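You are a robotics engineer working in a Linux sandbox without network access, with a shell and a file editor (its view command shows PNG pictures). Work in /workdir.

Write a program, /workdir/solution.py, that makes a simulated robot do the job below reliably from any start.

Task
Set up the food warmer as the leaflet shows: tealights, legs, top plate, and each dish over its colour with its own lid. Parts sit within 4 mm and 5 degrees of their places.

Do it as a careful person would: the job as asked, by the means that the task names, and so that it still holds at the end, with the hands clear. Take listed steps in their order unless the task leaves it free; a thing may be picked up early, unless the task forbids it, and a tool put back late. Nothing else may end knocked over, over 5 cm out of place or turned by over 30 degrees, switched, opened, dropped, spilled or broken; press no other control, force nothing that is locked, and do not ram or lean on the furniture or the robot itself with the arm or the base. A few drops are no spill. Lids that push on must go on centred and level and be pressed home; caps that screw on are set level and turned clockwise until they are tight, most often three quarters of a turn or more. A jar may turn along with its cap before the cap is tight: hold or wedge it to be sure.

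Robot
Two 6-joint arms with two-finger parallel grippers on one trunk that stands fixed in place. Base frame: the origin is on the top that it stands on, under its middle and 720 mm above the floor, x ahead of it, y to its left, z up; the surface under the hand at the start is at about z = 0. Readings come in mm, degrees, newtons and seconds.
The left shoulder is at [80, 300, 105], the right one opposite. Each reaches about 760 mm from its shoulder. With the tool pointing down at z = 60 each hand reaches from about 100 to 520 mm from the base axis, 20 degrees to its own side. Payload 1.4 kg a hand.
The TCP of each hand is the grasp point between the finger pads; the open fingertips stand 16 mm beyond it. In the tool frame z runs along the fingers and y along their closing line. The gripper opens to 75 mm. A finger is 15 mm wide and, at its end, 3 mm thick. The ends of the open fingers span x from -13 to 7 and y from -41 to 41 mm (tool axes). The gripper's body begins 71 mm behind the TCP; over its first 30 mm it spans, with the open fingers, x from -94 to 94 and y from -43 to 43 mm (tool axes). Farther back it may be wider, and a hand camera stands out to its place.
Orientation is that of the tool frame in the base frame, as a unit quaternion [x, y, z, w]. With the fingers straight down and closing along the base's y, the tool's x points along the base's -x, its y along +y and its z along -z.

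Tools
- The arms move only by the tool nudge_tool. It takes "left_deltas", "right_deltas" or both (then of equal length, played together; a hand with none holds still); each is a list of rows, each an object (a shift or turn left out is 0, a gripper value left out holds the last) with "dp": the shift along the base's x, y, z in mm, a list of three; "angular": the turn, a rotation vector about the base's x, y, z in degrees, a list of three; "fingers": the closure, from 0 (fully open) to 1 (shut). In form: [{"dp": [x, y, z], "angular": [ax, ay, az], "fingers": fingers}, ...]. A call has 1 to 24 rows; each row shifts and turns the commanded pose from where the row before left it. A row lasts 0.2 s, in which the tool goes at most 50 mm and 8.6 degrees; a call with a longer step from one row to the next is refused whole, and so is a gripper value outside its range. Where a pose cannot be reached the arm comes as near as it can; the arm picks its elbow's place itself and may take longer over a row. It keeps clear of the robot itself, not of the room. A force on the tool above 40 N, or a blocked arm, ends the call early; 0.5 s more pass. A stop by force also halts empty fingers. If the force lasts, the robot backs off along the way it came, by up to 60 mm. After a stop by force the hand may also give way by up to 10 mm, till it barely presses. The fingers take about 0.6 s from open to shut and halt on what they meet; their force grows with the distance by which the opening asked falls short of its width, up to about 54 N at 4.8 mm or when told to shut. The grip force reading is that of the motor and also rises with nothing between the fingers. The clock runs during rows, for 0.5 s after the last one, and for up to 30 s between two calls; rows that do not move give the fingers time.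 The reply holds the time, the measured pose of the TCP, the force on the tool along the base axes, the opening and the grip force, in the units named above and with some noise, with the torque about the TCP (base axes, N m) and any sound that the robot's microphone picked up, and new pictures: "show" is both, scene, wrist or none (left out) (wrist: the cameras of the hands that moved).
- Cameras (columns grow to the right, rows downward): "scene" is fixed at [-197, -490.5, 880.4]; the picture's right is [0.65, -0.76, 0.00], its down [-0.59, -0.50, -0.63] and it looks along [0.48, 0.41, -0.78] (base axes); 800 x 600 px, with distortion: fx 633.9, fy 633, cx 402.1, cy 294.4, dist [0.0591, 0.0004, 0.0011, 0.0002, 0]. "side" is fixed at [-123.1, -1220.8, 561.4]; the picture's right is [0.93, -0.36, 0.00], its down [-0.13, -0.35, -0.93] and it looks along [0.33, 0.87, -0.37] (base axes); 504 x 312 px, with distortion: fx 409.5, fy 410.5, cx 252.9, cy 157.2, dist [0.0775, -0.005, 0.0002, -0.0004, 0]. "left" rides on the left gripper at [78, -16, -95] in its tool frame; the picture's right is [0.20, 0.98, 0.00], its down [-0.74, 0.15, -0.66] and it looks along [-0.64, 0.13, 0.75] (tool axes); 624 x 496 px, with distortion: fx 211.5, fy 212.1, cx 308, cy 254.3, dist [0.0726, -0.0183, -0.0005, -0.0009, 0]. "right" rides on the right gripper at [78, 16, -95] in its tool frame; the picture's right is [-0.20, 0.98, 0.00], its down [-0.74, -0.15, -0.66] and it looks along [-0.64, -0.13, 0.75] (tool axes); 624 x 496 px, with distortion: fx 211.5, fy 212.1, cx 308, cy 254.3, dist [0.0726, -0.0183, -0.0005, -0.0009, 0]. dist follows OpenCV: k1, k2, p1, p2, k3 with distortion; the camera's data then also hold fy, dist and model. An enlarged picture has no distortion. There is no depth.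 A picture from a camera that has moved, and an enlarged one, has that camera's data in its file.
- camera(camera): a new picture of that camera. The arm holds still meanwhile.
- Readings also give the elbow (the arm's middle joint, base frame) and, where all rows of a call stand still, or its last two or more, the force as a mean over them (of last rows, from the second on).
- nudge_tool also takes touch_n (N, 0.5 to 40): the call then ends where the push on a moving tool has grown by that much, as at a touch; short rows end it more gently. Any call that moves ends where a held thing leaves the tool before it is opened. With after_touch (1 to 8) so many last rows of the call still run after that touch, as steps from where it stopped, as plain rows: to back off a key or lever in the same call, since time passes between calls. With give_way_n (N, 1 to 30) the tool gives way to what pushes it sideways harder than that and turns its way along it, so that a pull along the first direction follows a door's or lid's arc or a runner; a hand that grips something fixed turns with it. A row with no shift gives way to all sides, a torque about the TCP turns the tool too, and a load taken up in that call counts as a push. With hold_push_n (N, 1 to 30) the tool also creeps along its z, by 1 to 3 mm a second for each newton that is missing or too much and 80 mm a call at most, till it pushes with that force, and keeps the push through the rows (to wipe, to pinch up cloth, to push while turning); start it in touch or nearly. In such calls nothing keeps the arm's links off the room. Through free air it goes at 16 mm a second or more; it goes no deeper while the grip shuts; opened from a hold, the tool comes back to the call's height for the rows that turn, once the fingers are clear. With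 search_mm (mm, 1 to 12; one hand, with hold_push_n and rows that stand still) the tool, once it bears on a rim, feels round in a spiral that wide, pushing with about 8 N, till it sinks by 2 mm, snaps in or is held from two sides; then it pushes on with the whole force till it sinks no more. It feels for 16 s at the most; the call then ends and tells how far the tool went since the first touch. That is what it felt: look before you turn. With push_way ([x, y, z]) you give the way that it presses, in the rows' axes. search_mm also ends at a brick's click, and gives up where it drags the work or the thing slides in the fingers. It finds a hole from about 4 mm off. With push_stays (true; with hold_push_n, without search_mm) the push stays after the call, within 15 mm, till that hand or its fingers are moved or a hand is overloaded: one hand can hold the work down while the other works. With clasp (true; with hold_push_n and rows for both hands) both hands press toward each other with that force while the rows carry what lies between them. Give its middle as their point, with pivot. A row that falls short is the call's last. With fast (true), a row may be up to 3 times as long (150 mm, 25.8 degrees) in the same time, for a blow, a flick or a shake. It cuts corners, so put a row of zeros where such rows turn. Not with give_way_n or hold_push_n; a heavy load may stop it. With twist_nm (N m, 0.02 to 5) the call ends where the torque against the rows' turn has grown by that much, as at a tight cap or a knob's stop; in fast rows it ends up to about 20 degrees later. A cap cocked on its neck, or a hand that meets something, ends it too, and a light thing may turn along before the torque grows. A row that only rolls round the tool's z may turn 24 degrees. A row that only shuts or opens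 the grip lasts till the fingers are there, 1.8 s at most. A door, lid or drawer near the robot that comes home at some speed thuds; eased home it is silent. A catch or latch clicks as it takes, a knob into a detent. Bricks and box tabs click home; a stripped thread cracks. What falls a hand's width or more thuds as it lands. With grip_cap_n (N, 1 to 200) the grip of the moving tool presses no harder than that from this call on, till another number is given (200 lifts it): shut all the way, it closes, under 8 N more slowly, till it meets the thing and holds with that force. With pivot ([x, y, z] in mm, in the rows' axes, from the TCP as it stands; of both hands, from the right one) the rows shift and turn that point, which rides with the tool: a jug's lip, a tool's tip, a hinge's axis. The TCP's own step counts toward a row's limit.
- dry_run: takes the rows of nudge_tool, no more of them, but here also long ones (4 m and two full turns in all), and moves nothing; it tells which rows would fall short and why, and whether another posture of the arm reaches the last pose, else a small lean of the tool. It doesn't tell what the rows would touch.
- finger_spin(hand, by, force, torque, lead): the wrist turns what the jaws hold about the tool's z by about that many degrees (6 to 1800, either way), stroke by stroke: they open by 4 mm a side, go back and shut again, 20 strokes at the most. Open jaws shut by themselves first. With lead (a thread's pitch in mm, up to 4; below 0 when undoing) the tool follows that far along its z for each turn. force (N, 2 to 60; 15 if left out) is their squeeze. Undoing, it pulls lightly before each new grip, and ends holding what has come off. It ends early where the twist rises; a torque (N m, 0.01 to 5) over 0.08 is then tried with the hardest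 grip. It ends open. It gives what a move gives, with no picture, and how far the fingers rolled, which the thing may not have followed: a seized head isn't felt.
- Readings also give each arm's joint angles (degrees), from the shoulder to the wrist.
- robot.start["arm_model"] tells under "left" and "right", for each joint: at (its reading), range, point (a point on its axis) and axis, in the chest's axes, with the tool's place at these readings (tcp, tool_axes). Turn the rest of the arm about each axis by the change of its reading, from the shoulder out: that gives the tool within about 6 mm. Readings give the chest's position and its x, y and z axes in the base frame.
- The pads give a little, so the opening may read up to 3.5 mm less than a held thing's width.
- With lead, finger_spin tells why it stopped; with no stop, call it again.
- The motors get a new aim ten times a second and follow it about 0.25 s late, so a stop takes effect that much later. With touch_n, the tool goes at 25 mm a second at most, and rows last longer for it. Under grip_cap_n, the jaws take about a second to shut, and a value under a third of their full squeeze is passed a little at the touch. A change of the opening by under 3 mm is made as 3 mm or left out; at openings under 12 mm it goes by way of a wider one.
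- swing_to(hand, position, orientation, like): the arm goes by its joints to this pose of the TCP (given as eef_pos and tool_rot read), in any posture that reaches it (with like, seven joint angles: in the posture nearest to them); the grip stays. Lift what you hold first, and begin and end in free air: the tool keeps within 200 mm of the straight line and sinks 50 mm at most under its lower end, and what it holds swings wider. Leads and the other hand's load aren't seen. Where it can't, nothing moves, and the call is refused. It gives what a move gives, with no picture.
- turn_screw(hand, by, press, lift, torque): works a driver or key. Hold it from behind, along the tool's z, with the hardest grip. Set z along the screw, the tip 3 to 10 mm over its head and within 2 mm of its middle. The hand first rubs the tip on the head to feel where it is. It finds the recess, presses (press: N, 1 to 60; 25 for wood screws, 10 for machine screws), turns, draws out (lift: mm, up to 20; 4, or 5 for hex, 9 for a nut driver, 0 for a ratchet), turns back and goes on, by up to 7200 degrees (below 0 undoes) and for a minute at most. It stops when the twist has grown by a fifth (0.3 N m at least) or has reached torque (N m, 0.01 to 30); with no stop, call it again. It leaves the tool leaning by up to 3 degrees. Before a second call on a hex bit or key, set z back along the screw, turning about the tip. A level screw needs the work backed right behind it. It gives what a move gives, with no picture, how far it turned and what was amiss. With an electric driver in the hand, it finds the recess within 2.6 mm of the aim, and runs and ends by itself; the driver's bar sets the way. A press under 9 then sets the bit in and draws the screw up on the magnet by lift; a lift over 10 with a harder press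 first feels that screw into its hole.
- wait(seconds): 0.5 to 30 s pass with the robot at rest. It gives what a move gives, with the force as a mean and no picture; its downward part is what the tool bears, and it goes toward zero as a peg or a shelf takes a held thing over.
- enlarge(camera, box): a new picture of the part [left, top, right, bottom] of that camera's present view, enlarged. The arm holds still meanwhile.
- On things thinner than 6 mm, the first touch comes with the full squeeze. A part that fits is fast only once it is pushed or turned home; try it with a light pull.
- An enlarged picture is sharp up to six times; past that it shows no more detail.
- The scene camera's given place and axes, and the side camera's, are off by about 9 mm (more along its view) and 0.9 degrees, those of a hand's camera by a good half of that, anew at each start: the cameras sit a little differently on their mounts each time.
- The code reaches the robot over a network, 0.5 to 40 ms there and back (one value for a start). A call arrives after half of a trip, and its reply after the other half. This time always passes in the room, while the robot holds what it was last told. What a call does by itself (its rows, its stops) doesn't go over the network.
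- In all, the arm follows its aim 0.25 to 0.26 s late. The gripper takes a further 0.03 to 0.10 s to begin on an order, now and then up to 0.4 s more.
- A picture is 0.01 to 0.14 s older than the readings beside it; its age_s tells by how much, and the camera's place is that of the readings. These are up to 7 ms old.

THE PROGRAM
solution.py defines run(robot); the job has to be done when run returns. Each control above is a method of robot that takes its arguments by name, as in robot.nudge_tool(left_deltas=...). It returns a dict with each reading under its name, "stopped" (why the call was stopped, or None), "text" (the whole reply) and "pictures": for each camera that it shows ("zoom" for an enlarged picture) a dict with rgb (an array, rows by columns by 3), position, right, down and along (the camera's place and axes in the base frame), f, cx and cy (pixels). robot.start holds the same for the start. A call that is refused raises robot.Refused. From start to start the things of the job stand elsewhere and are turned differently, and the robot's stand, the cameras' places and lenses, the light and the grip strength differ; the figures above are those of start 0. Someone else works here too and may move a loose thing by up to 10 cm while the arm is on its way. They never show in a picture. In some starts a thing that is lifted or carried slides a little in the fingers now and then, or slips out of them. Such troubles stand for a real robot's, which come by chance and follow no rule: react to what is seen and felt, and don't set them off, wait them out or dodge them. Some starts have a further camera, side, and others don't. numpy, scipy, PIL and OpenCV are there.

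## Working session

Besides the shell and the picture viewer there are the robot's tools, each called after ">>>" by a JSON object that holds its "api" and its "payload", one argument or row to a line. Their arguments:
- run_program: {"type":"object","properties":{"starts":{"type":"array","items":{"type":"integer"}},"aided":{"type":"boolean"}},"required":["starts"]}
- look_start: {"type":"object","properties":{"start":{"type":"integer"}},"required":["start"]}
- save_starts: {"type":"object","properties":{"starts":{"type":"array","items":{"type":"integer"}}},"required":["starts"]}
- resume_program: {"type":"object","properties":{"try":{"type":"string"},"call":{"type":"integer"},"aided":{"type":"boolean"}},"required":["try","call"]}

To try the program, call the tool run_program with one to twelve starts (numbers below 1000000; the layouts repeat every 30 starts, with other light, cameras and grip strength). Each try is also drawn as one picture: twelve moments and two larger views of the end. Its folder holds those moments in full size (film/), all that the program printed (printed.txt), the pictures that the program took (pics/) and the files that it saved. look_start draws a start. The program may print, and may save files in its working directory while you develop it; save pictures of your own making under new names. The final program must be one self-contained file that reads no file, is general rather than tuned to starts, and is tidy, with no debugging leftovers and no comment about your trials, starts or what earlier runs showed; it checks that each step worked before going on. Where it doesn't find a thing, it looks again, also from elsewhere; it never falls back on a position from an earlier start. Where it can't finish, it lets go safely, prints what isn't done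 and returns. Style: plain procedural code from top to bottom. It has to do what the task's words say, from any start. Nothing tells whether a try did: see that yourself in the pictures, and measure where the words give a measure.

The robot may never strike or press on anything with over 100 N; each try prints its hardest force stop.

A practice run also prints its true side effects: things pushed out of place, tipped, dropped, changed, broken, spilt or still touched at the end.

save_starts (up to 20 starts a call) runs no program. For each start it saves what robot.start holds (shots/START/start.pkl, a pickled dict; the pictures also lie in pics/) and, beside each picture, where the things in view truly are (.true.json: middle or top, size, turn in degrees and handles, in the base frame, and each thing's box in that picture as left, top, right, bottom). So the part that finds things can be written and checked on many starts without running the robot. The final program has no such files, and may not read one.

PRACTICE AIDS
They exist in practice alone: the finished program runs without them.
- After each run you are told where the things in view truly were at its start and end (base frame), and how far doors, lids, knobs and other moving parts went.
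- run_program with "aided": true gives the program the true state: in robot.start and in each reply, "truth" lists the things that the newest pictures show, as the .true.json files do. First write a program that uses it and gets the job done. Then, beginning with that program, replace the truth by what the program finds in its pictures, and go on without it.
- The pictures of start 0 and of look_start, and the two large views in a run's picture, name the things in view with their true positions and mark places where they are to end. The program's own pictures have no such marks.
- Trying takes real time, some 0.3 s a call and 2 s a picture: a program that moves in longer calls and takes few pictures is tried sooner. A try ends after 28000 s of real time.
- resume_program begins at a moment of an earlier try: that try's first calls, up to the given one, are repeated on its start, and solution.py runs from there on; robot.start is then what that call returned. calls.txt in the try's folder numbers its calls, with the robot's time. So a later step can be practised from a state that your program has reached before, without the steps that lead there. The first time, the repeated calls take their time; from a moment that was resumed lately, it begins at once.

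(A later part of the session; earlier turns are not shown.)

```bash
cd /workdir && cat src/3_arms.py src/4_motion.py
```

```text
# ---------------------------------------------------------------------------------------------------- arms

def read_tool(reply, side):
    return pose(reply[side + "_eef_pos"], Rotation.from_quat(reply[side + "_tool_rot"]).as_matrix())


def new_arm(start, side):
    """An arm's measures from the robot's own model, and what will be learnt about its errors."""
    model = start["arm_model"][side]
    points = np.array(model["point"])[[0, 1, 3, 4, 5, 6]] + start["chest position"]
    axes = np.array(model["axis"])[[0, 1, 3, 4, 5, 6]]
    tool = pose(np.add(model["tcp"], start["chest position"]), np.array(model["tool_axes"]).T)
    wrist = points[5] + axes[5] * np.dot(points[4] - points[5], axes[5])
    forearm = points[3] - points[2]
    read = read_tool(start, side)
    mount = inv(read) @ camera_of(start["pictures"][side])
    return {"side": side, "foot": points[0, :2], "shoulder": (norm(points[1, :2] - points[0, :2]), points[1, 2]),
            "upper": norm(points[2] - points[1]), "fore": norm(forearm), "drop": norm(points[3] - wrist),
            "wrist": apply(inv(tool), wrist), "pitch_limit": model["range"][4][1], "roll_limit": model["range"][6][1],
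            "pitch_zero": model["at"][4] - np.degrees(np.arcsin(forearm[2] / norm(forearm)) + np.arcsin(tool[2, 0])),
            "read_mount": mount, "mount": mount, "cast": np.zeros(3),
            "errors": np.zeros(15), "error_doubt": np.diag(np.square(OFFSETS + DRIFT)),
            "read": read, "aim": read, "last_look": read, "opening": start[side + "_opening"],
            "held": None, "in_hand": None, "outward": 1 if side == "left" else -1}


# An arm's errors: an offset at each joint and a steady shift, then the drift of the hand that these leave unexplained.
OFFSETS = (1.0, 0.7, 0.8, 3.0, 2.5, 2.5, 8, 8, 5)
DRIFT = (0.9, 0.9, 1.1, 0.3, 0.3, 0.25)


def posture(arm, T):
    """For tool poses: how the tool moves with each of the arm's errors, and how many degrees are to spare."""
    tcp, z = T[..., :3, 3], T[..., :3, 2]
    wrist = tcp + T[..., :3, :3] @ arm["wrist"]
    out = wrist - (*arm["foot"], 0)
    out[..., 2] = 0
    out /= norm(out, axis=-1, keepdims=True)
    up = np.broadcast_to((0, 0, 1.0), out.shape)
    across = np.cross(up, out)
    nod = np.cross(z, across)
    nod /= norm(nod, axis=-1, keepdims=True)
    shoulder = (*arm["foot"], arm["shoulder"][1]) + arm["shoulder"][0] * out
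    knuckle = wrist + arm["drop"] * np.cross(nod, across)
    span = norm(knuckle - shoulder, axis=-1)
    rise = np.arctan2((knuckle - shoulder)[..., 2], np.sum((knuckle - shoulder) * out, axis=-1))
    a, b = arm["upper"], arm["fore"]
    upper_rise = rise + np.arccos(np.clip((a * a + span * span - b * b) / (2 * a * span), -1, 1))
    fore_rise = rise - np.arccos(np.clip((b * b + span * span - a * a) / (2 * b * span), -1, 1))
    elbow = shoulder + a * (np.cos(upper_rise)[..., None] * out + np.sin(upper_rise)[..., None] * up)
    pitch = arm["pitch_zero"] + np.degrees(fore_rise - np.arcsin(nod[..., 2]))
    roll = np.degrees(np.arccos(np.clip(-np.sum(T[..., :3, 0] * nod, axis=-1), -1, 1)))
    bend = np.degrees(upper_rise - fore_rise)
    spare = np.minimum.reduce([arm["pitch_limit"] - pitch, arm["roll_limit"] - roll, (bend - 22) / 2, (145 - bend) / 2])
    joints = [(up, shoulder - arm["shoulder"][0] * out), (across, shoulder), (across, elbow), (across, knuckle),
              (nod, wrist), (z, wrist)]
    rates = np.stack([np.concatenate([np.radians(np.cross(axis, tcp - point)), axis], axis=-1)
                      for axis, point in joints], axis=-1)
    steady = np.broadcast_to(np.c_[np.eye(6)[:, :3], np.eye(6)], rates.shape[:-1] + (9,))
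    return np.concatenate([rates, steady], axis=-1), spare


def true_pose(arm, read):
    return shifted(read, posture(arm, read)[0] @ arm["errors"])


def reading_for(arm, T):
    """What the motors read when the tool truly is at T."""
    read = T
    for _ in range(3):
        read = shifted(T, -posture(arm, read)[0] @ arm["errors"])
    return read


def tool_of(arm):
    return true_pose(arm, arm["read"])


def spare_at(arm, T):
    return posture(arm, reading_for(arm, T))[1]


def forget_drift(arm):
    """What the last look told of the hand's drift holds the less, the farther the hand has moved since."""
    step = gap(arm["read"], arm["last_look"])
    keep = np.r_[np.ones(9), np.full(6, 0.9 * np.exp(-norm(step[:3]) / 200 - norm(step[3:]) / 60))]
    arm["errors"] = arm["errors"] * keep
    arm["error_doubt"] = arm["error_doubt"] * np.outer(keep, keep) + np.diag((1 - keep ** 2) * np.r_[[0] * 9, DRIFT] ** 2)
    arm["last_look"] = arm["read"]


def view_of(arm, picture):
    """A hand camera's picture, with the pose of the hand as far as it is known and the gripper in front."""
    read = camera_of(picture) @ inv(arm["read_mount"])
    rgb = picture["rgb"].astype(np.float32)
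    gripper = gripper_shape(arm["opening"])
    free = np.ones(rgb.shape[:2], np.float32)
    for face in project(lens_of(picture), apply(inv(arm["mount"]), gripper["points"]))[gripper["faces"]]:
        if face.min() > -500:
            cv2.fillConvexPoly(free, face.round().astype(np.int32), 0)
    free[int(0.78 * len(free)):] = 0
    return {"arm": arm, "rgb": rgb, "tones": tones(cv2.blur(rgb, (2, 2), anchor=(0, 0))), "lens": lens_of(picture),
            "cast": arm["cast"], "read": read, "tool": true_pose(arm, read), "mount": arm["mount"],
            "in_front": [(gripper, inv(arm["mount"]))], "free": cv2.erode(free, np.ones((7, 7)))}


def calibrate_mount(arm, pictures):
    """Finds how the camera truly sits on the hand, from where it shows the open fingers."""
    views = [dict(view_of(arm, picture), tool=np.eye(4), in_front=[]) for picture in pictures]
    fingers = {"shape": gripper_shape(arm["opening"]), "T": np.eye(4), "doubt": np.diag([16] * 3 + [0.09] * 3)}
    poses, _, _, support = fit(views, np.eye(6 * len(views)) * 1e-6, [fingers], (26, 18, 10, 5, 3, 2))
    arm["mount"] = inv(poses[-1]) @ arm["mount"]
    return support[0] > 0.5


def locate(arms, views, things, reaches):
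    """Fits the views and the things, and learns from it how the arms' readings err. Returns what fit tells."""
    rates = np.zeros((len(views), 6, len(arms), 15))
    for i, view in enumerate(views):
        view["expected"] = true_pose(view["arm"], view["read"])
        rates[i, :, SIDES.index(view["arm"]["side"])] = posture(view["arm"], view["read"])[0]
    rates = rates.reshape(6 * len(views), -1)
    error_doubt = block_diag(*[arms[side]["error_doubt"] for side in SIDES])
    own = np.tile(DRIFT, len(views)) * (0.7 if len(views) > 2 else 0.15)
    doubt = rates @ error_doubt @ rates.T + np.diag(own ** 2)
    poses, after, shown, support = fit(views, doubt, things, reaches)
    gain = error_doubt @ rates.T @ inv(doubt)
    lesson = gain @ np.concatenate([gap(T, view["read"]) - gap(view["expected"], view["read"])
                                    for T, view in zip(poses, views)])
    error_doubt -= gain @ (doubt - after[:len(doubt), :len(doubt)]) @ gain.T
    for i, side in enumerate(SIDES):
        arms[side]["errors"] = arms[side]["errors"] + lesson[15 * i:15 * i + 15]
        arms[side]["error_doubt"] = error_doubt[15 * i:15 * i + 15, 15 * i:15 * i + 15]
    for view, T in zip(views, poses):
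        view["tool"] = view["expected"] = T
    return poses[len(views):], shown, support


# ---------------------------------------------------------------------------------------------------- room to move

def known(job, *but):
    return [thing for thing in job["things"] if thing["T"] is not None and thing not in but]


def holders(job, thing):
    return [side for side in SIDES if job["arms"][side]["held"] is thing]


def hand_points(arm, opening):
    """Points on the fingers, and points on the rest of the hand with its camera, in the tool frame."""
    sections = [[np.interp(z, np.array(FINGER)[:, 0], column) for column in np.array(FINGER).T]
                for z in (-58, -45, -35, -25, -15, -6, 2, 10, 16)]
    fingers = [(x, way * (opening / 2 + y), z) for z, x0, x1, y0, y1 in sections
               for x in np.linspace(x0, x1, 4) for y in (y0, y1) for way in (1, -1)]
    brackets = [(x, way * (opening / 2 + y), -52) for x in range(-100, -50, 13) for y in (3, 15, 27) for way in (1, -1)]
    body = [(x, y, -71) for x in np.linspace(-94, 10, 8) for y in np.linspace(-50, 50, 8)]
    lens = arm["mount"][:3, 3]
    camera = [lens + (x, y, z) for x in (-12, 0, 12, 24) for y in (-19, -7, 7, 19) for z in (-24, 12)]
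    camera += [lens * (share, share, 1) for share in (0.25, 0.4, 0.55, 0.7)]
    return np.array(fingers), np.array(brackets + body + camera)


def underside(kind):
    """Points under a part, out to its rim, in its own frame."""
    _, _, half_x, half_y, rounding, bottom, _ = BLOCKS[kind][0]
    grid = np.mgrid[-1:1:8j, -1:1:8j].reshape(2, -1).T
    spread = grid * (half_x, half_y) + rounding * grid * np.abs(grid).max(axis=1, keepdims=True) / norm(grid, axis=1)[:, None]
    return np.c_[spread, np.full(len(grid), bottom)]


def blocks_of(thing):
    """An upright frame for the thing, and the blocks that it fills there."""
    if tilt_of(thing["T"]) < 8:
        return levelled(thing["T"]), BLOCKS[thing["kind"]]
    points = apply(thing["T"], thing["shape"]["points"])
    low, high = points.min(axis=0), points.max(axis=0)
    return np.eye(4), [(*(low + high)[:2] / 2, *(high - low)[:2] / 2, 0, low[2], high[2])]


def gaps_to_blocks(things, points, floors=True):
    """How far beside and how far above each block the points are."""
    beside, above = [np.full(points.shape[:-1], 1e3)], [np.full(points.shape[:-1], 1e3)]
    for thing in things:
        frame, blocks = blocks_of(thing)
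        u, v, w = np.moveaxis(apply(inv(frame), points), -1, 0)
        for x, y, half_x, half_y, rounding, _, top in blocks[thing["kind"] in FLOORS and not floors:]:
            beside.append(distance_to_rectangle(u - x, v - y, half_x, half_y) - rounding)
            above.append(w - top)
    return np.array(beside), np.array(above)


def gap_to_leaflet(job, points):
    """How far the points are in front of the nearest that the leaflet can lean behind the board."""
    if job["board"]["T"] is None:
        return np.full(points.shape[:-1], 1e3)
    u, _, w = np.moveaxis(apply(inv(job["board"]["T"]), points), -1, 0)
    lean = np.radians(LEAFLET_LEAN)
    return (BOARD_HALF[0] + 6 - u) * np.cos(lean) + (w + BOARD_TOP) * np.sin(lean)


def room_around(job, things, points, floors=True):
    beside, above = gaps_to_blocks(things, points, floors)
    return np.minimum(np.maximum(beside, above).min(axis=0), gap_to_leaflet(job, points)).min(axis=-1)


def lift_needed(job, arm, tools):
    """How much higher each tool pose has to be for the hand and its load to pass over everything."""
    points = np.vstack(hand_points(arm, arm["opening"]))
    if arm["held"]:
        points = np.vstack([points, apply(arm["in_hand"], underside(arm["held"]["kind"]))])
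    points = apply(tools, points)
    beside, above = gaps_to_blocks(known(job, arm["held"]), points)
    over_things = np.where(beside < 20, 14 - above, -1e3).max(axis=0)
    off_leaflet = (7 - gap_to_leaflet(job, points)) / np.sin(np.radians(LEAFLET_LEAN))
    return np.maximum(over_things, off_leaflet).max(axis=-1)


def azimuth(arm, T):
    return np.degrees(np.arctan2(T[..., 1, 3] - arm["foot"][1], T[..., 0, 3] - arm["foot"][0]))


def swung(arm, angles):
    """A turn about the arm's own upright axis."""
    return pose((*arm["foot"], 0)) @ spun(angles) @ pose((*-arm["foot"], 0))


def leaned(arm, tools, angles):
    """The tool poses with the fingers pointing farther out, which gives the arm more reach and height."""
    bearing = np.radians(azimuth(arm, tools))
    axis = np.stack([np.sin(bearing), -np.cos(bearing), 0 * bearing], axis=-1)
    return shifted(tools, np.concatenate([0 * axis, axis * np.asarray(angles)[..., None]], axis=-1))


def cleared(job, paths):
    """The paths raised over what lies below them, and leaned where one hand needs that to reach."""
    arms = job["arms"]
    first = next(iter(paths.values()))
    along = np.r_[0, np.cumsum(norm(np.diff(first[:, :2, 3], axis=0), axis=1) + 2)]
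    apart = np.abs(along - along[:, None])
    lean = np.zeros(len(first))
    for _ in range(14):
        result = {side: leaned(arms[side], path, lean) for side, path in paths.items()}
        lift = np.max([lift_needed(job, arms[side], path) for side, path in result.items()], axis=0)
        height = first[:, 2, 3] + np.maximum(lift, 0)
        height = np.max(height - 0.7 * apart, axis=1)
        height = np.minimum(np.maximum.accumulate(height), np.maximum.accumulate(height[::-1])[::-1])
        result = {side: raised(path, height - first[:, 2, 3]) for side, path in result.items()}
        spare = np.min([spare_at(arms[side], path) for side, path in result.items()], axis=0)
        if spare.min() > 1.5 or len(paths) > 1:
            break
        lean = np.max(lean + 2.5 * (spare <= 1.5) - 0.2 * apart, axis=1)
    if spare.min() < 0.3:
        raise RuntimeError("no way within reach")
    return result


# ---------------------------------------------------------------------------------------------------- moving

def carried_pose(job, thing):
    """Where the thing is, judged by the one or two hands that hold it."""
    cross = np.vstack([np.eye(3), -np.eye(3)]) * 15
    arms = [job["arms"][side] for side in holders(job, thing)]
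    own = np.vstack([apply(inv(arm["in_hand"]), cross) for arm in arms])
    there = np.vstack([apply(tool_of(arm), cross) for arm in arms])
    rotation = Rotation.align_vectors(there - there.mean(axis=0), own - own.mean(axis=0))[0].as_matrix()
    return pose(there.mean(axis=0) - rotation @ own.mean(axis=0), rotation)


def nudge(job, rows, **options):
    """Plays rows, takes in the readings, and notices a stop or a load that has left the fingers."""
    arms = job["arms"]
    reply = job["robot"].nudge_tool(**{side + "_deltas": part for side, part in rows.items()}, **options)
    cut_short = reply["stopped"] or "out of reach" in reply["text"]
    for side, arm in arms.items():
        arm["read"], arm["opening"] = read_tool(reply, side), reply[side + "_opening"]
        for row in rows.get(side, ()):
            arm["aim"] = shifted(arm["aim"], row.get("dp", [0] * 3) + row.get("angular", [0] * 3))
    if cut_short:
        accept_lag(job, rows)
    for arm in arms.values():
        if arm["held"]:
            arm["held"]["T"] = carried_pose(job, arm["held"])
    for arm in arms.values():
        if arm["held"] and arm["opening"] < 0.4 * GRIPS[arm["held"]["kind"]]["width"]:
            thing, arm["held"] = arm["held"], None
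            thing["seen"] = False
            raise RuntimeError(f"the {thing['name']} slipped out")
    if cut_short:
        raise RuntimeError(f"the arm stopped: {reply['stopped'] or 'out of reach'}")


def accept_lag(job, sides):
    """Takes the distance by which these hands now trail their commands as what they do in free air."""
    for side in sides:
        job["arms"][side]["aim"] = job["arms"][side]["read"]


def play(job, aims, pace):
    """Commands the hands through lists of readings, at no more than pace mm a row."""
    steps = {side: np.array([gap(b, a) for a, b in zip([job["arms"][side]["aim"], *path], path)])
             for side, path in aims.items()}
    sizes = [np.maximum(norm(part[:, :3], axis=1) / pace, norm(part[:, 3:], axis=1) / min(pace / 2, 7))
             for part in steps.values()]
    counts = np.maximum(np.ceil(np.max(sizes, axis=0)), 1).astype(int)
    rows = {side: [{"dp": step[:3].tolist(), "angular": step[3:].tolist()}
                   for step in np.repeat(part / counts[:, None], counts, axis=0)] + [{}] for side, part in steps.items()}
    for first in range(0, counts.sum() + 1, 24):
        nudge(job, {side: part[first:first + 24] for side, part in rows.items()})


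def glide(job, paths, pace):
    """Takes the hands through true poses."""
    play(job, {side: reading_for(job["arms"][side], np.reshape(path, (-1, 4, 4))) for side, path in paths.items()}, pace)


def settle(job, goals, within=0.7):
    """Works against the joints' friction until the hands, or the foot of what one holds, are at the goals."""
    glide(job, goals, 6)
    for attempt in range(6):
        aims, worst = {}, 0
        for side, goal in goals.items():
            arm = job["arms"][side]
            point = pose(arm["in_hand"][:3, 3]) if arm["held"] and len(goals) == 1 else np.eye(4)
            miss = gap(goal @ point, tool_of(arm) @ point)
            miss[2] *= abs(miss[2]) > 1.5 * within
            miss[3:] *= attempt < 2 and norm(miss[3:]) > within
            aims[side] = [shifted(arm["aim"] @ point, miss) @ inv(point)]
            worst = max(worst, norm(miss * (1, 1, 0.5, 1, 1, 1)))
        if attempt > 1 and worst > 3:
            raise RuntimeError("something is in the hand's way")
        if worst < within or attempt == 5:
            break
        play(job, aims, 6)
    accept_lag(job, goals)


def push_along(job, goals, way, step, steered_to):
    """Moves the hands that way in small steps, to the goals or until something bars the way with a few newtons.

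    They are kept on their lines while more than steered_to is left to go. Tells how much is left in the end.
    """
    arms = {side: job["arms"][side] for side in goals}

    def misses():
        return {side: gap(goals[side], tool_of(arm))[:3] for side, arm in arms.items()}

    left = nearest = max(miss @ way for miss in misses().values())
    unstrained, stalls = {side: [arm["aim"]] for side, arm in arms.items()}, 0
    while left > 0.7 and stalls < 4:
        aims = {}
        for side, miss in misses().items():
            move = way * (miss @ way - max(left - step, -0.5)) + (miss - way * (miss @ way)) * 0.7 * (left > steered_to)
            aims[side] = [pose(move) @ arms[side]["aim"]]
        play(job, aims, 6)
        left, stalls = max(miss @ way for miss in misses().values()), stalls + 1
        if left < nearest - 0.6 or left <= 0.7:
            nearest, unstrained, stalls = left, aims, 0
    if stalls:
        play(job, unstrained, 3)
    return left


def travel(job, goals, stay_clear=False):
    """Moves the hands straight up, across above everything, and straight down to the goals."""
    lines = {}
    for side, goal in goals.items():
        arm = job["arms"][side]
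        first, last = (azimuth(arm, T) * (len(goals) == 1) for T in (tool_of(arm), goal))
        start = swung(arm, -first) @ tool_of(arm)
        lines[side] = first, last, start, gap(swung(arm, -last) @ goal, start)
    length = max(norm(step[:3]) + 3 * norm(step[3:]) + 6 * abs(last - first) for first, last, _, step in lines.values())
    shares = np.linspace(0, 1, int(length / 20) + 2)
    paths = cleared(job, {side: swung(job["arms"][side], first + shares * (last - first)) @
                          shifted(start, np.outer(shares, step)) for side, (first, last, start, step) in lines.items()})
    glide(job, paths, 30)
    accept_lag(job, goals)
    if not stay_clear:
        glide(job, goals, 8)


def set_fingers(job, sides, opening, force=200):
    closure = float(np.clip(1 - opening / FULL_OPENING, 0, 1))
    nudge(job, {side: [{"fingers": closure}, {}, {}] for side in sides}, grip_cap_n=force)


def go_to_post(job, side, radius, bearing, height, lean=0):
    """Moves a hand to a place above the things; the bearing counts toward the arm's own side."""
    arm = job["arms"][side]
    post = swung(arm, bearing * arm["outward"]) @ pose((*(arm["foot"] + (radius, 0)), height), DOWN)
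    if norm(gap(leaned(arm, post, lean), tool_of(arm))[:2]) > 15:
        travel(job, {side: leaned(arm, post, lean)}, stay_clear=True)


def park(job, sides):
    for side in sides:
        go_to_post(job, side, *PARKING[side])


DOWN = np.diag([-1.0, 1.0, -1.0])
DOWNWARD = DOWN[2]
PARKING = {"left": (200, 10, 160), "right": (200, 40, 160)}
```

```bash
cd /workdir && cat src/5_look.py src/dev.py
```

```text
# ---------------------------------------------------------------------------------------------------- looking

# Posts from which a hand camera overlooks the board: radius, bearing, height and lean.
LOOKOUTS = [[(200, 0, 160), (200, -30, 160), (200, -60, 160), (380, -35, 150, 15)],
            [(260, 10, 160, 5), (300, -20, 170, 10), (300, -55, 170, 10), (160, -25, 160)]]


def photograph(job, side):
    forget_drift(job["arms"][side])
    return job["robot"].camera(camera=side)["pictures"][side]


def tour(job, lookouts):
    """Pictures from each hand at its lookouts. The other hand keeps out of the way meanwhile."""
    pictures = {}
    for side in SIDES:
        park(job, [other for other in SIDES if other != side])
        pictures[side] = []
        for post in [(200, 30, 160)] * (side == "right") + lookouts:
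            go_to_post(job, side, *post)
            pictures[side].append(photograph(job, side))
    return pictures


def lessons(job):
    """What has been learnt of the arms' errors so far, to go back to."""
    return {side: {key: arm[key] for key in ("errors", "error_doubt")} for side, arm in job["arms"].items()}


def relocate(job, views, before, reaches):
    """Fits the views and all known things afresh, from what had been learnt before. Returns what locate does."""
    for side in SIDES:
        job["arms"][side].update(before[side])
    return locate(job["arms"], views, known(job), reaches)


def floor_for(job, thing):
    return job["board"]["T"][2, 3] + (PLATE_RAILS if thing["kind"] == "plate" else 0)


def map_parts(job, pictures, board_guess, unlearnt):
    """Builds the map from one guess at the board's pose. Each round of finds sharpens the views for the next."""
    arms, board = job["arms"], job["board"]
    for side in SIDES:
        arms[side].update(unlearnt[side])
    views = [view_of(arms[side], picture) for side in SIDES for picture in pictures[side]]
    for thing in job["things"]:
        thing.update(T=None, doubt=doubt_for(thing["kind"], ANYWHERE), seen=True)
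    board["T"] = board_guess
    board["T"] = relocate(job, views, unlearnt, (32, 26, 20, 14, 8, 5, 3))[0][0]
    for _ in range(3):
        for thing in job["things"]:
            if thing["T"] is None:
                support, T = find(views, thing, known(job), floor_for(job, thing))
                thing["T"] = T if support > 0.45 else None
                if thing is job["base"] and support > 0.45 and not read_marks(views, thing):
                    thing["T"] = None
        for thing, T, _, support in zip(known(job), *relocate(job, views, unlearnt, (24, 16, 10, 6, 3, 2))):
            thing["T"] = thing["home"] = T if support > 0.5 or thing is board else None
        complete = len(known(job)) == len(job["things"])
        parts = known(job, board)
        if not find_again(views, board, parts, refit(views, board, parts, board["T"], doubt_for("board", FIXED))[0]):
            if complete:
                return True
    return False


def survey(job):
    """Finds the board and all parts, and how the cameras and the arms' readings are off."""
    arms, unlearnt = job["arms"], lessons(job)
    pictures = {side: [] for side in SIDES}
    for lookouts in LOOKOUTS:
        views = []
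        for side, taken in tour(job, lookouts).items():
            pictures[side] += taken
            arms[side].update(unlearnt[side])
            arms[side]["cast"] = colour_cast([view_of(arms[side], picture) for picture in pictures[side]])
            calibrate_mount(arms[side], pictures[side])
            views += [view_of(arms[side], picture) for picture in pictures[side]]
        if any(map_parts(job, pictures, guess, unlearnt) for guess in guesses(views, job["board"], BOARD_TOP)[:3]):
            return
    raise RuntimeError("not found: " + ", ".join(thing["name"] for thing in job["things"] if thing["T"] is None))


def keep_heading(thing, T):
    """T, turned end for end if that is nearer to how the thing stood."""
    return T @ spun(180) if T[:2, 0] @ thing["T"][:2, 0] < 0 else T


def find_again(views, thing, others, share):
    """Seeks a thing of whose outline only that share shows where it should. Tells whether it was found elsewhere."""
    better, T = refit(views, thing, others, thing["T"], doubt_for(thing["kind"], ROUGH))
    if better < 0.7 and not thing["placed"]:
        better, T = find(views, thing, others, thing["T"][2, 3])
    if better > max(0.6, share + 0.12):
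        thing["T"] = keep_heading(thing, T)
    return better > max(0.6, share + 0.12)


def look_closely(job, views, thing, others):
    """Fits a thing that is held or has just been let go. The wilder a pose, the better it has to match."""
    sides = holders(job, thing)
    start = carried_pose(job, thing) if sides else thing["T"]
    if len(sides) == 1 and thing["kind"] != "plate":
        doubts = [doubt_in_hand(tool_of(job["arms"][sides[0]]), start, slack) for slack in (GRIPPED, SLID, SWUNG)]
    else:
        doubts = [doubt_for(thing["kind"], slack) for slack in (RELEASED, ASKEW, TUMBLED)]
    best = (0.35, start)
    for doubt, handicap in zip(doubts, (0, 0.1, 0.25)):
        if best[0] < 0.8:
            share, T = refit(views, thing, others, start, doubt)
            best = max(best, (share - handicap, T), key=lambda entry: entry[0])
    thing["seen"], thing["T"] = best[0] > 0.35, best[1]
    for side in sides:
        job["arms"][side]["in_hand"] = inv(tool_of(job["arms"][side])) @ thing["T"]


def look(job, sides, wanted=(), loose=None):
    """Brings all that shows in those hands' cameras up to date, and the wanted things with most care.

    A thing that is held, or the loose one that has just been let go, may be off in any way.
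    """
    arms = job["arms"]
    views = [view_of(arms[side], photograph(job, side)) for side in sides]
    loose = loose or next((arms[side]["held"] for side in sides if arms[side]["held"]), None)
    things, before = known(job, loose), lessons(job)
    for view in views:
        view["in_front"] += [(gripper_shape(arm["opening"]), inv(view["tool"] @ view["mount"]) @ tool_of(arm))
                             for arm in arms.values() if arm is not view["arm"]]
    hiding = [behind(view, [loose] * bool(loose)) for view in views]
    for thing in things:
        slack = FIXED if thing is job["board"] else NEAR if thing in wanted else SETTLED
        thing["doubt"] = doubt_for(thing["kind"], slack)
    poses, shown, support = locate(arms, hiding, things, (14, 8, 5, 3, 2))
    suspects = [(thing, share) for thing, amount, share in zip(things[1:], shown[1:], support[1:])
                if (amount > 5 and share < 0.65 if thing in wanted else
                    amount > 20 and share < 0.4 and not thing["placed"])]
    if any([find_again(hiding, thing, known(job, thing, loose), share) for thing, share in suspects]):
        for side in SIDES:
            arms[side].update(before[side])
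        poses, shown, support = locate(arms, hiding, things, (14, 8, 5, 3, 2))
    for thing, T, amount, share in zip(things, poses, shown, support):
        thing["T"] = T
        if amount > (5 if thing in wanted else 20) and thing is not job["board"]:
            thing["seen"] = share > (0.4 if thing in wanted else 0.25)
    if loose:
        look_closely(job, [dict(view, tool=fitted["tool"]) for view, fitted in zip(views, hiding)], loose, things)
    for thing in [*wanted, *[loose] * bool(loose)]:
        if not thing["seen"] and not holders(job, thing):
            raise RuntimeError(f"the {thing['name']} isn't where it was")


def search(job, thing):
    """Looks for a lost thing from all lookouts."""
    for lookouts in LOOKOUTS:
        views = [view_of(job["arms"][side], picture) for side, taken in tour(job, lookouts).items() for picture in taken]
        others = known(job, thing)
        for other in others:
            other["doubt"] = doubt_for(other["kind"], FIXED if other["kind"] == "board" else SETTLED)
        locate(job["arms"], views, others, (12, 6, 3, 2))
        support, T = find(views, thing, others, floor_for(job, thing))
        if support > 0.5:
            thing["T"], thing["seen"] = keep_heading(thing, T), True
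            return
    raise RuntimeError(f"the {thing['name']} is nowhere to be seen")




# ==== development instrumentation ====
import os, pickle, time, traceback
np.set_printoptions(precision=1, suppress=True, linewidth=220)
_log = open("log.txt", "w"); _raw = open("raw.pkl", "wb")
_S = {"call": 0, "reply": None, "pics": [], "job": None}
def log(*a):
    print(f"[{_S['call']}]", *a, file=_log, flush=True)
_print = print
def print(*a, **k):
    _print(*a, **k)
    if not k:
        _print(f"[{_S['call']}] !!!!", *a, file=_log, flush=True)
def log(*a):
    _print(f"[{_S['call']}]", *a, file=_log, flush=True)
def _p(T):
    return f"{T[:3,3]} yaw {yaw_of(T):.1f} tilt {tilt_of(T):.1f}"
class _Proxy:
    def __init__(s, robot):
        s.r = robot; s.start = robot.start; s.Refused = robot.Refused
    def nudge_tool(s, **k):
        _S["call"] += 1
        rep = s.r.nudge_tool(**k)
        for side in SIDES:
            rows = k.get(side + "_deltas")
            if rows:
                d = np.sum([r.get("dp", [0, 0, 0]) for r in rows], axis=0); a = np.sum([r.get("angular", [0, 0, 0]) for r in rows], axis=0)
                before = read_tool(_S["reply"] or s.start, side); got = gap(read_tool(rep, side), before)
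                log(f"   .{side[0]} n{len(rows)} cmd {np.r_[d,a].astype(float)} got {got} at {np.array(rep[side+'_eef_pos'])} F {np.array(rep[side+'_wrist_force'])} op {rep[side+'_opening']} g {rep[side+'_gripper_force']} t {rep['t']}")
        extra = [l for l in rep["text"].split("\n") if not l.startswith(("t:", "left_", "right_", "chest", "left joints allow", "right joints allow"))]
        if rep["stopped"] or extra: log("   STOP/TEXT", rep["stopped"], extra)
        _S["reply"] = rep
        pickle.dump((_S["call"], k, {a: b for a, b in rep.items() if a not in ("pictures", "text")}), _raw); _raw.flush()
        return rep
    def camera(s, **k):
        _S["call"] += 1
        rep = s.r.camera(**k)
        _S["pics"].append((_S["call"], k["camera"], rep["pictures"][k["camera"]], rep.get("truth")))
        return rep
def overlay(job, side, picture, k=2):
    arm = job["arms"][side]; view = view_of(arm, picture); cam = view["tool"] @ view["mount"]
    things = known(job)
    e = expected_edges(view, [(t["shape"], inv(cam) @ t["T"]) for t in things] + view["in_front"], len(things) + 1)
    im = cv2.resize((255 * (view["rgb"] / 255.) ** 0.7).astype(np.uint8), None, fx=k, fy=k, interpolation=cv2.INTER_CUBIC)
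    if e is not None:
        off, cl = match_edges(view, e, np.full(len(e["index"]), 3.0))
        for p, o, c in zip(e["pixels"], off, cl):
            cv2.circle(im, (int((p[0] + .5) * k * 8 - 4), int((p[1] + .5) * k * 8 - 4)), 8, (0, 255, 255) if c > .3 and abs(o) < 1.2 else (255, 0, 255), -1, cv2.LINE_AA, 3)
    return im
def _dump(job, name, extra=None):
    os.makedirs("states", exist_ok=True)
    pickle.dump(({k: v for k, v in job.items() if k != "robot"}, extra), open(f"states/{_S['call']:04d}_{name}.pkl", "wb"))
def _truth(thing, truth):
    name = {"dish": f"{thing['colour']} dish", "lid": f"{thing['colour']} dish lid", "leg": "warmer leg", "plate": "top plate", "base": "warmer base", "tealight": "tealight"}.get(thing["kind"])
    truth = truth.get("things", []) if isinstance(truth, dict) else truth or []
    c = [t for t in truth if t["name"] == name]
    if not c: return ""
    t = min(c, key=lambda t: norm(np.array(t["centre"]) - thing["T"][:3, 3]))
    return f"TRUE {t['centre'][:2]} foot {t['foot_top_z'][0]} yaw {t['yaw']} tilt {t['tilt']}"
_look, _refit, _locate = look, refit, locate
def refit(views, thing, others, T, slack):
    r = _refit(views, thing, others, T, slack)
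    if _S.get("in_look"): log(f"      refit {thing['name']} slack {slack[0]} support {r[0]:.2f} change {gap(r[1], T)}")
    return r
def locate(arms, views, things, reaches):
    before = [true_pose(v["arm"], v["read"]) for v in views]
    r = _locate(arms, views, things, reaches)
    log("      locate cam change", *[gap(v["tool"], b) for v, b in zip(views[:2], before)], " ".join(f"{t['name'].replace(' ','')}:{a:.0f}/{b:.2f}" for t, a, b in zip(things, r[1], r[2]) if a > 3))
    return r
def look(job, sides, wanted=(), loose=None, **k):
    _dump(job, "look", (list(sides), [t["name"] for t in wanted], loose and loose["name"]))
    n = len(_S["pics"]); before = {t["name"]: t["T"] for t in known(job)}; t0 = time.process_time(); _S["in_look"] = True
    try:
        return _look(job, sides, wanted, loose, **k)
    finally:
        _S["in_look"] = False
        truth = _S["pics"][-1][3]
        for t in [*wanted, *([loose] if loose else []), *[job["arms"][s]["held"] for s in list(sides)[:1] if job["arms"][s]["held"]]]:
            log(f"   look {t['name']} {_p(t['T'])} change {gap(t['T'], before[t['name']])} {_truth(t, truth)} cpu {time.process_time()-t0:.1f}")
        os.makedirs("ov", exist_ok=True)
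        for call, side, picture, _ in _S["pics"][n:]:
            cv2.imwrite(f"ov/{call:04d}_{side}.jpg", overlay(job, side, picture)[..., ::-1], [1, 88])
        del _S["pics"][:]
def _wrap(name, describe):
    inner = globals()[name]
    def outer(job, *a, **k):
        log(name.upper(), describe(job, *a, **k))
        r = inner(job, *a, **k)
        if name == "survey":
            _dump(job, "survey")
            for t in known(job): log("   ", t["name"], _p(t["T"]))
            for arm in job["arms"].values(): log("   errors", arm["errors"], "mount", gap(arm["mount"], arm["read_mount"]), "cast", arm["cast"] * 10)
        if name == "settle":
            log("   settled", *[gap(g, tool_of(job["arms"][s])) for s, g in a[0].items()])
        if name == "install": log("INSTALLED", a[0]["name"], r)
        return r
    globals()[name] = outer
def _hand(job, s, T):
    arm = job["arms"][s]
    return f"{s} at {T[:3,3]} lean {np.degrees(np.arccos(min(-T[2,2],1))):.0f} roll {(np.degrees(np.arctan2(-T[1,0],-T[0,0]))-azimuth(arm,T)+180)%360-180:.0f}"
_wrap("survey", lambda job: "")
_wrap("search", lambda job, t: (_dump(job, "search", t["name"]), t["name"])[1])
_wrap("install", lambda job, t: t["name"])
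_wrap("settle", lambda job, g, *a: "")
_wrap("pick", lambda job, t, grips: t["name"] + " " + "; ".join(_hand(job, s, levelled(t["T"]) @ g) for s, g in grips.items()))
_wrap("put_down", lambda job, t, spot=None: t["name"] + (" spot " + _p(spot) if spot is not None else " seat " + _p(seat_of(job, t))))
_wrap("let_go", lambda job, t: t["name"] + " " + _p(t["T"]) + " " + "; ".join(_hand(job, s, tool_of(job["arms"][s])) for s in holders(job, t)))
_seated = is_seated
def is_seated(job, thing, seat):
    r = _seated(job, thing, seat); e = seat_error(job, thing, seat)
    if e[0] < 30: log("   seated?", thing["name"], r, np.array(e))
    return r
_run = run
def run(robot):
    try:
        _run(_Proxy(robot))
    except Exception:
        log(traceback.format_exc()); _print(traceback.format_exc()[-600:])
```

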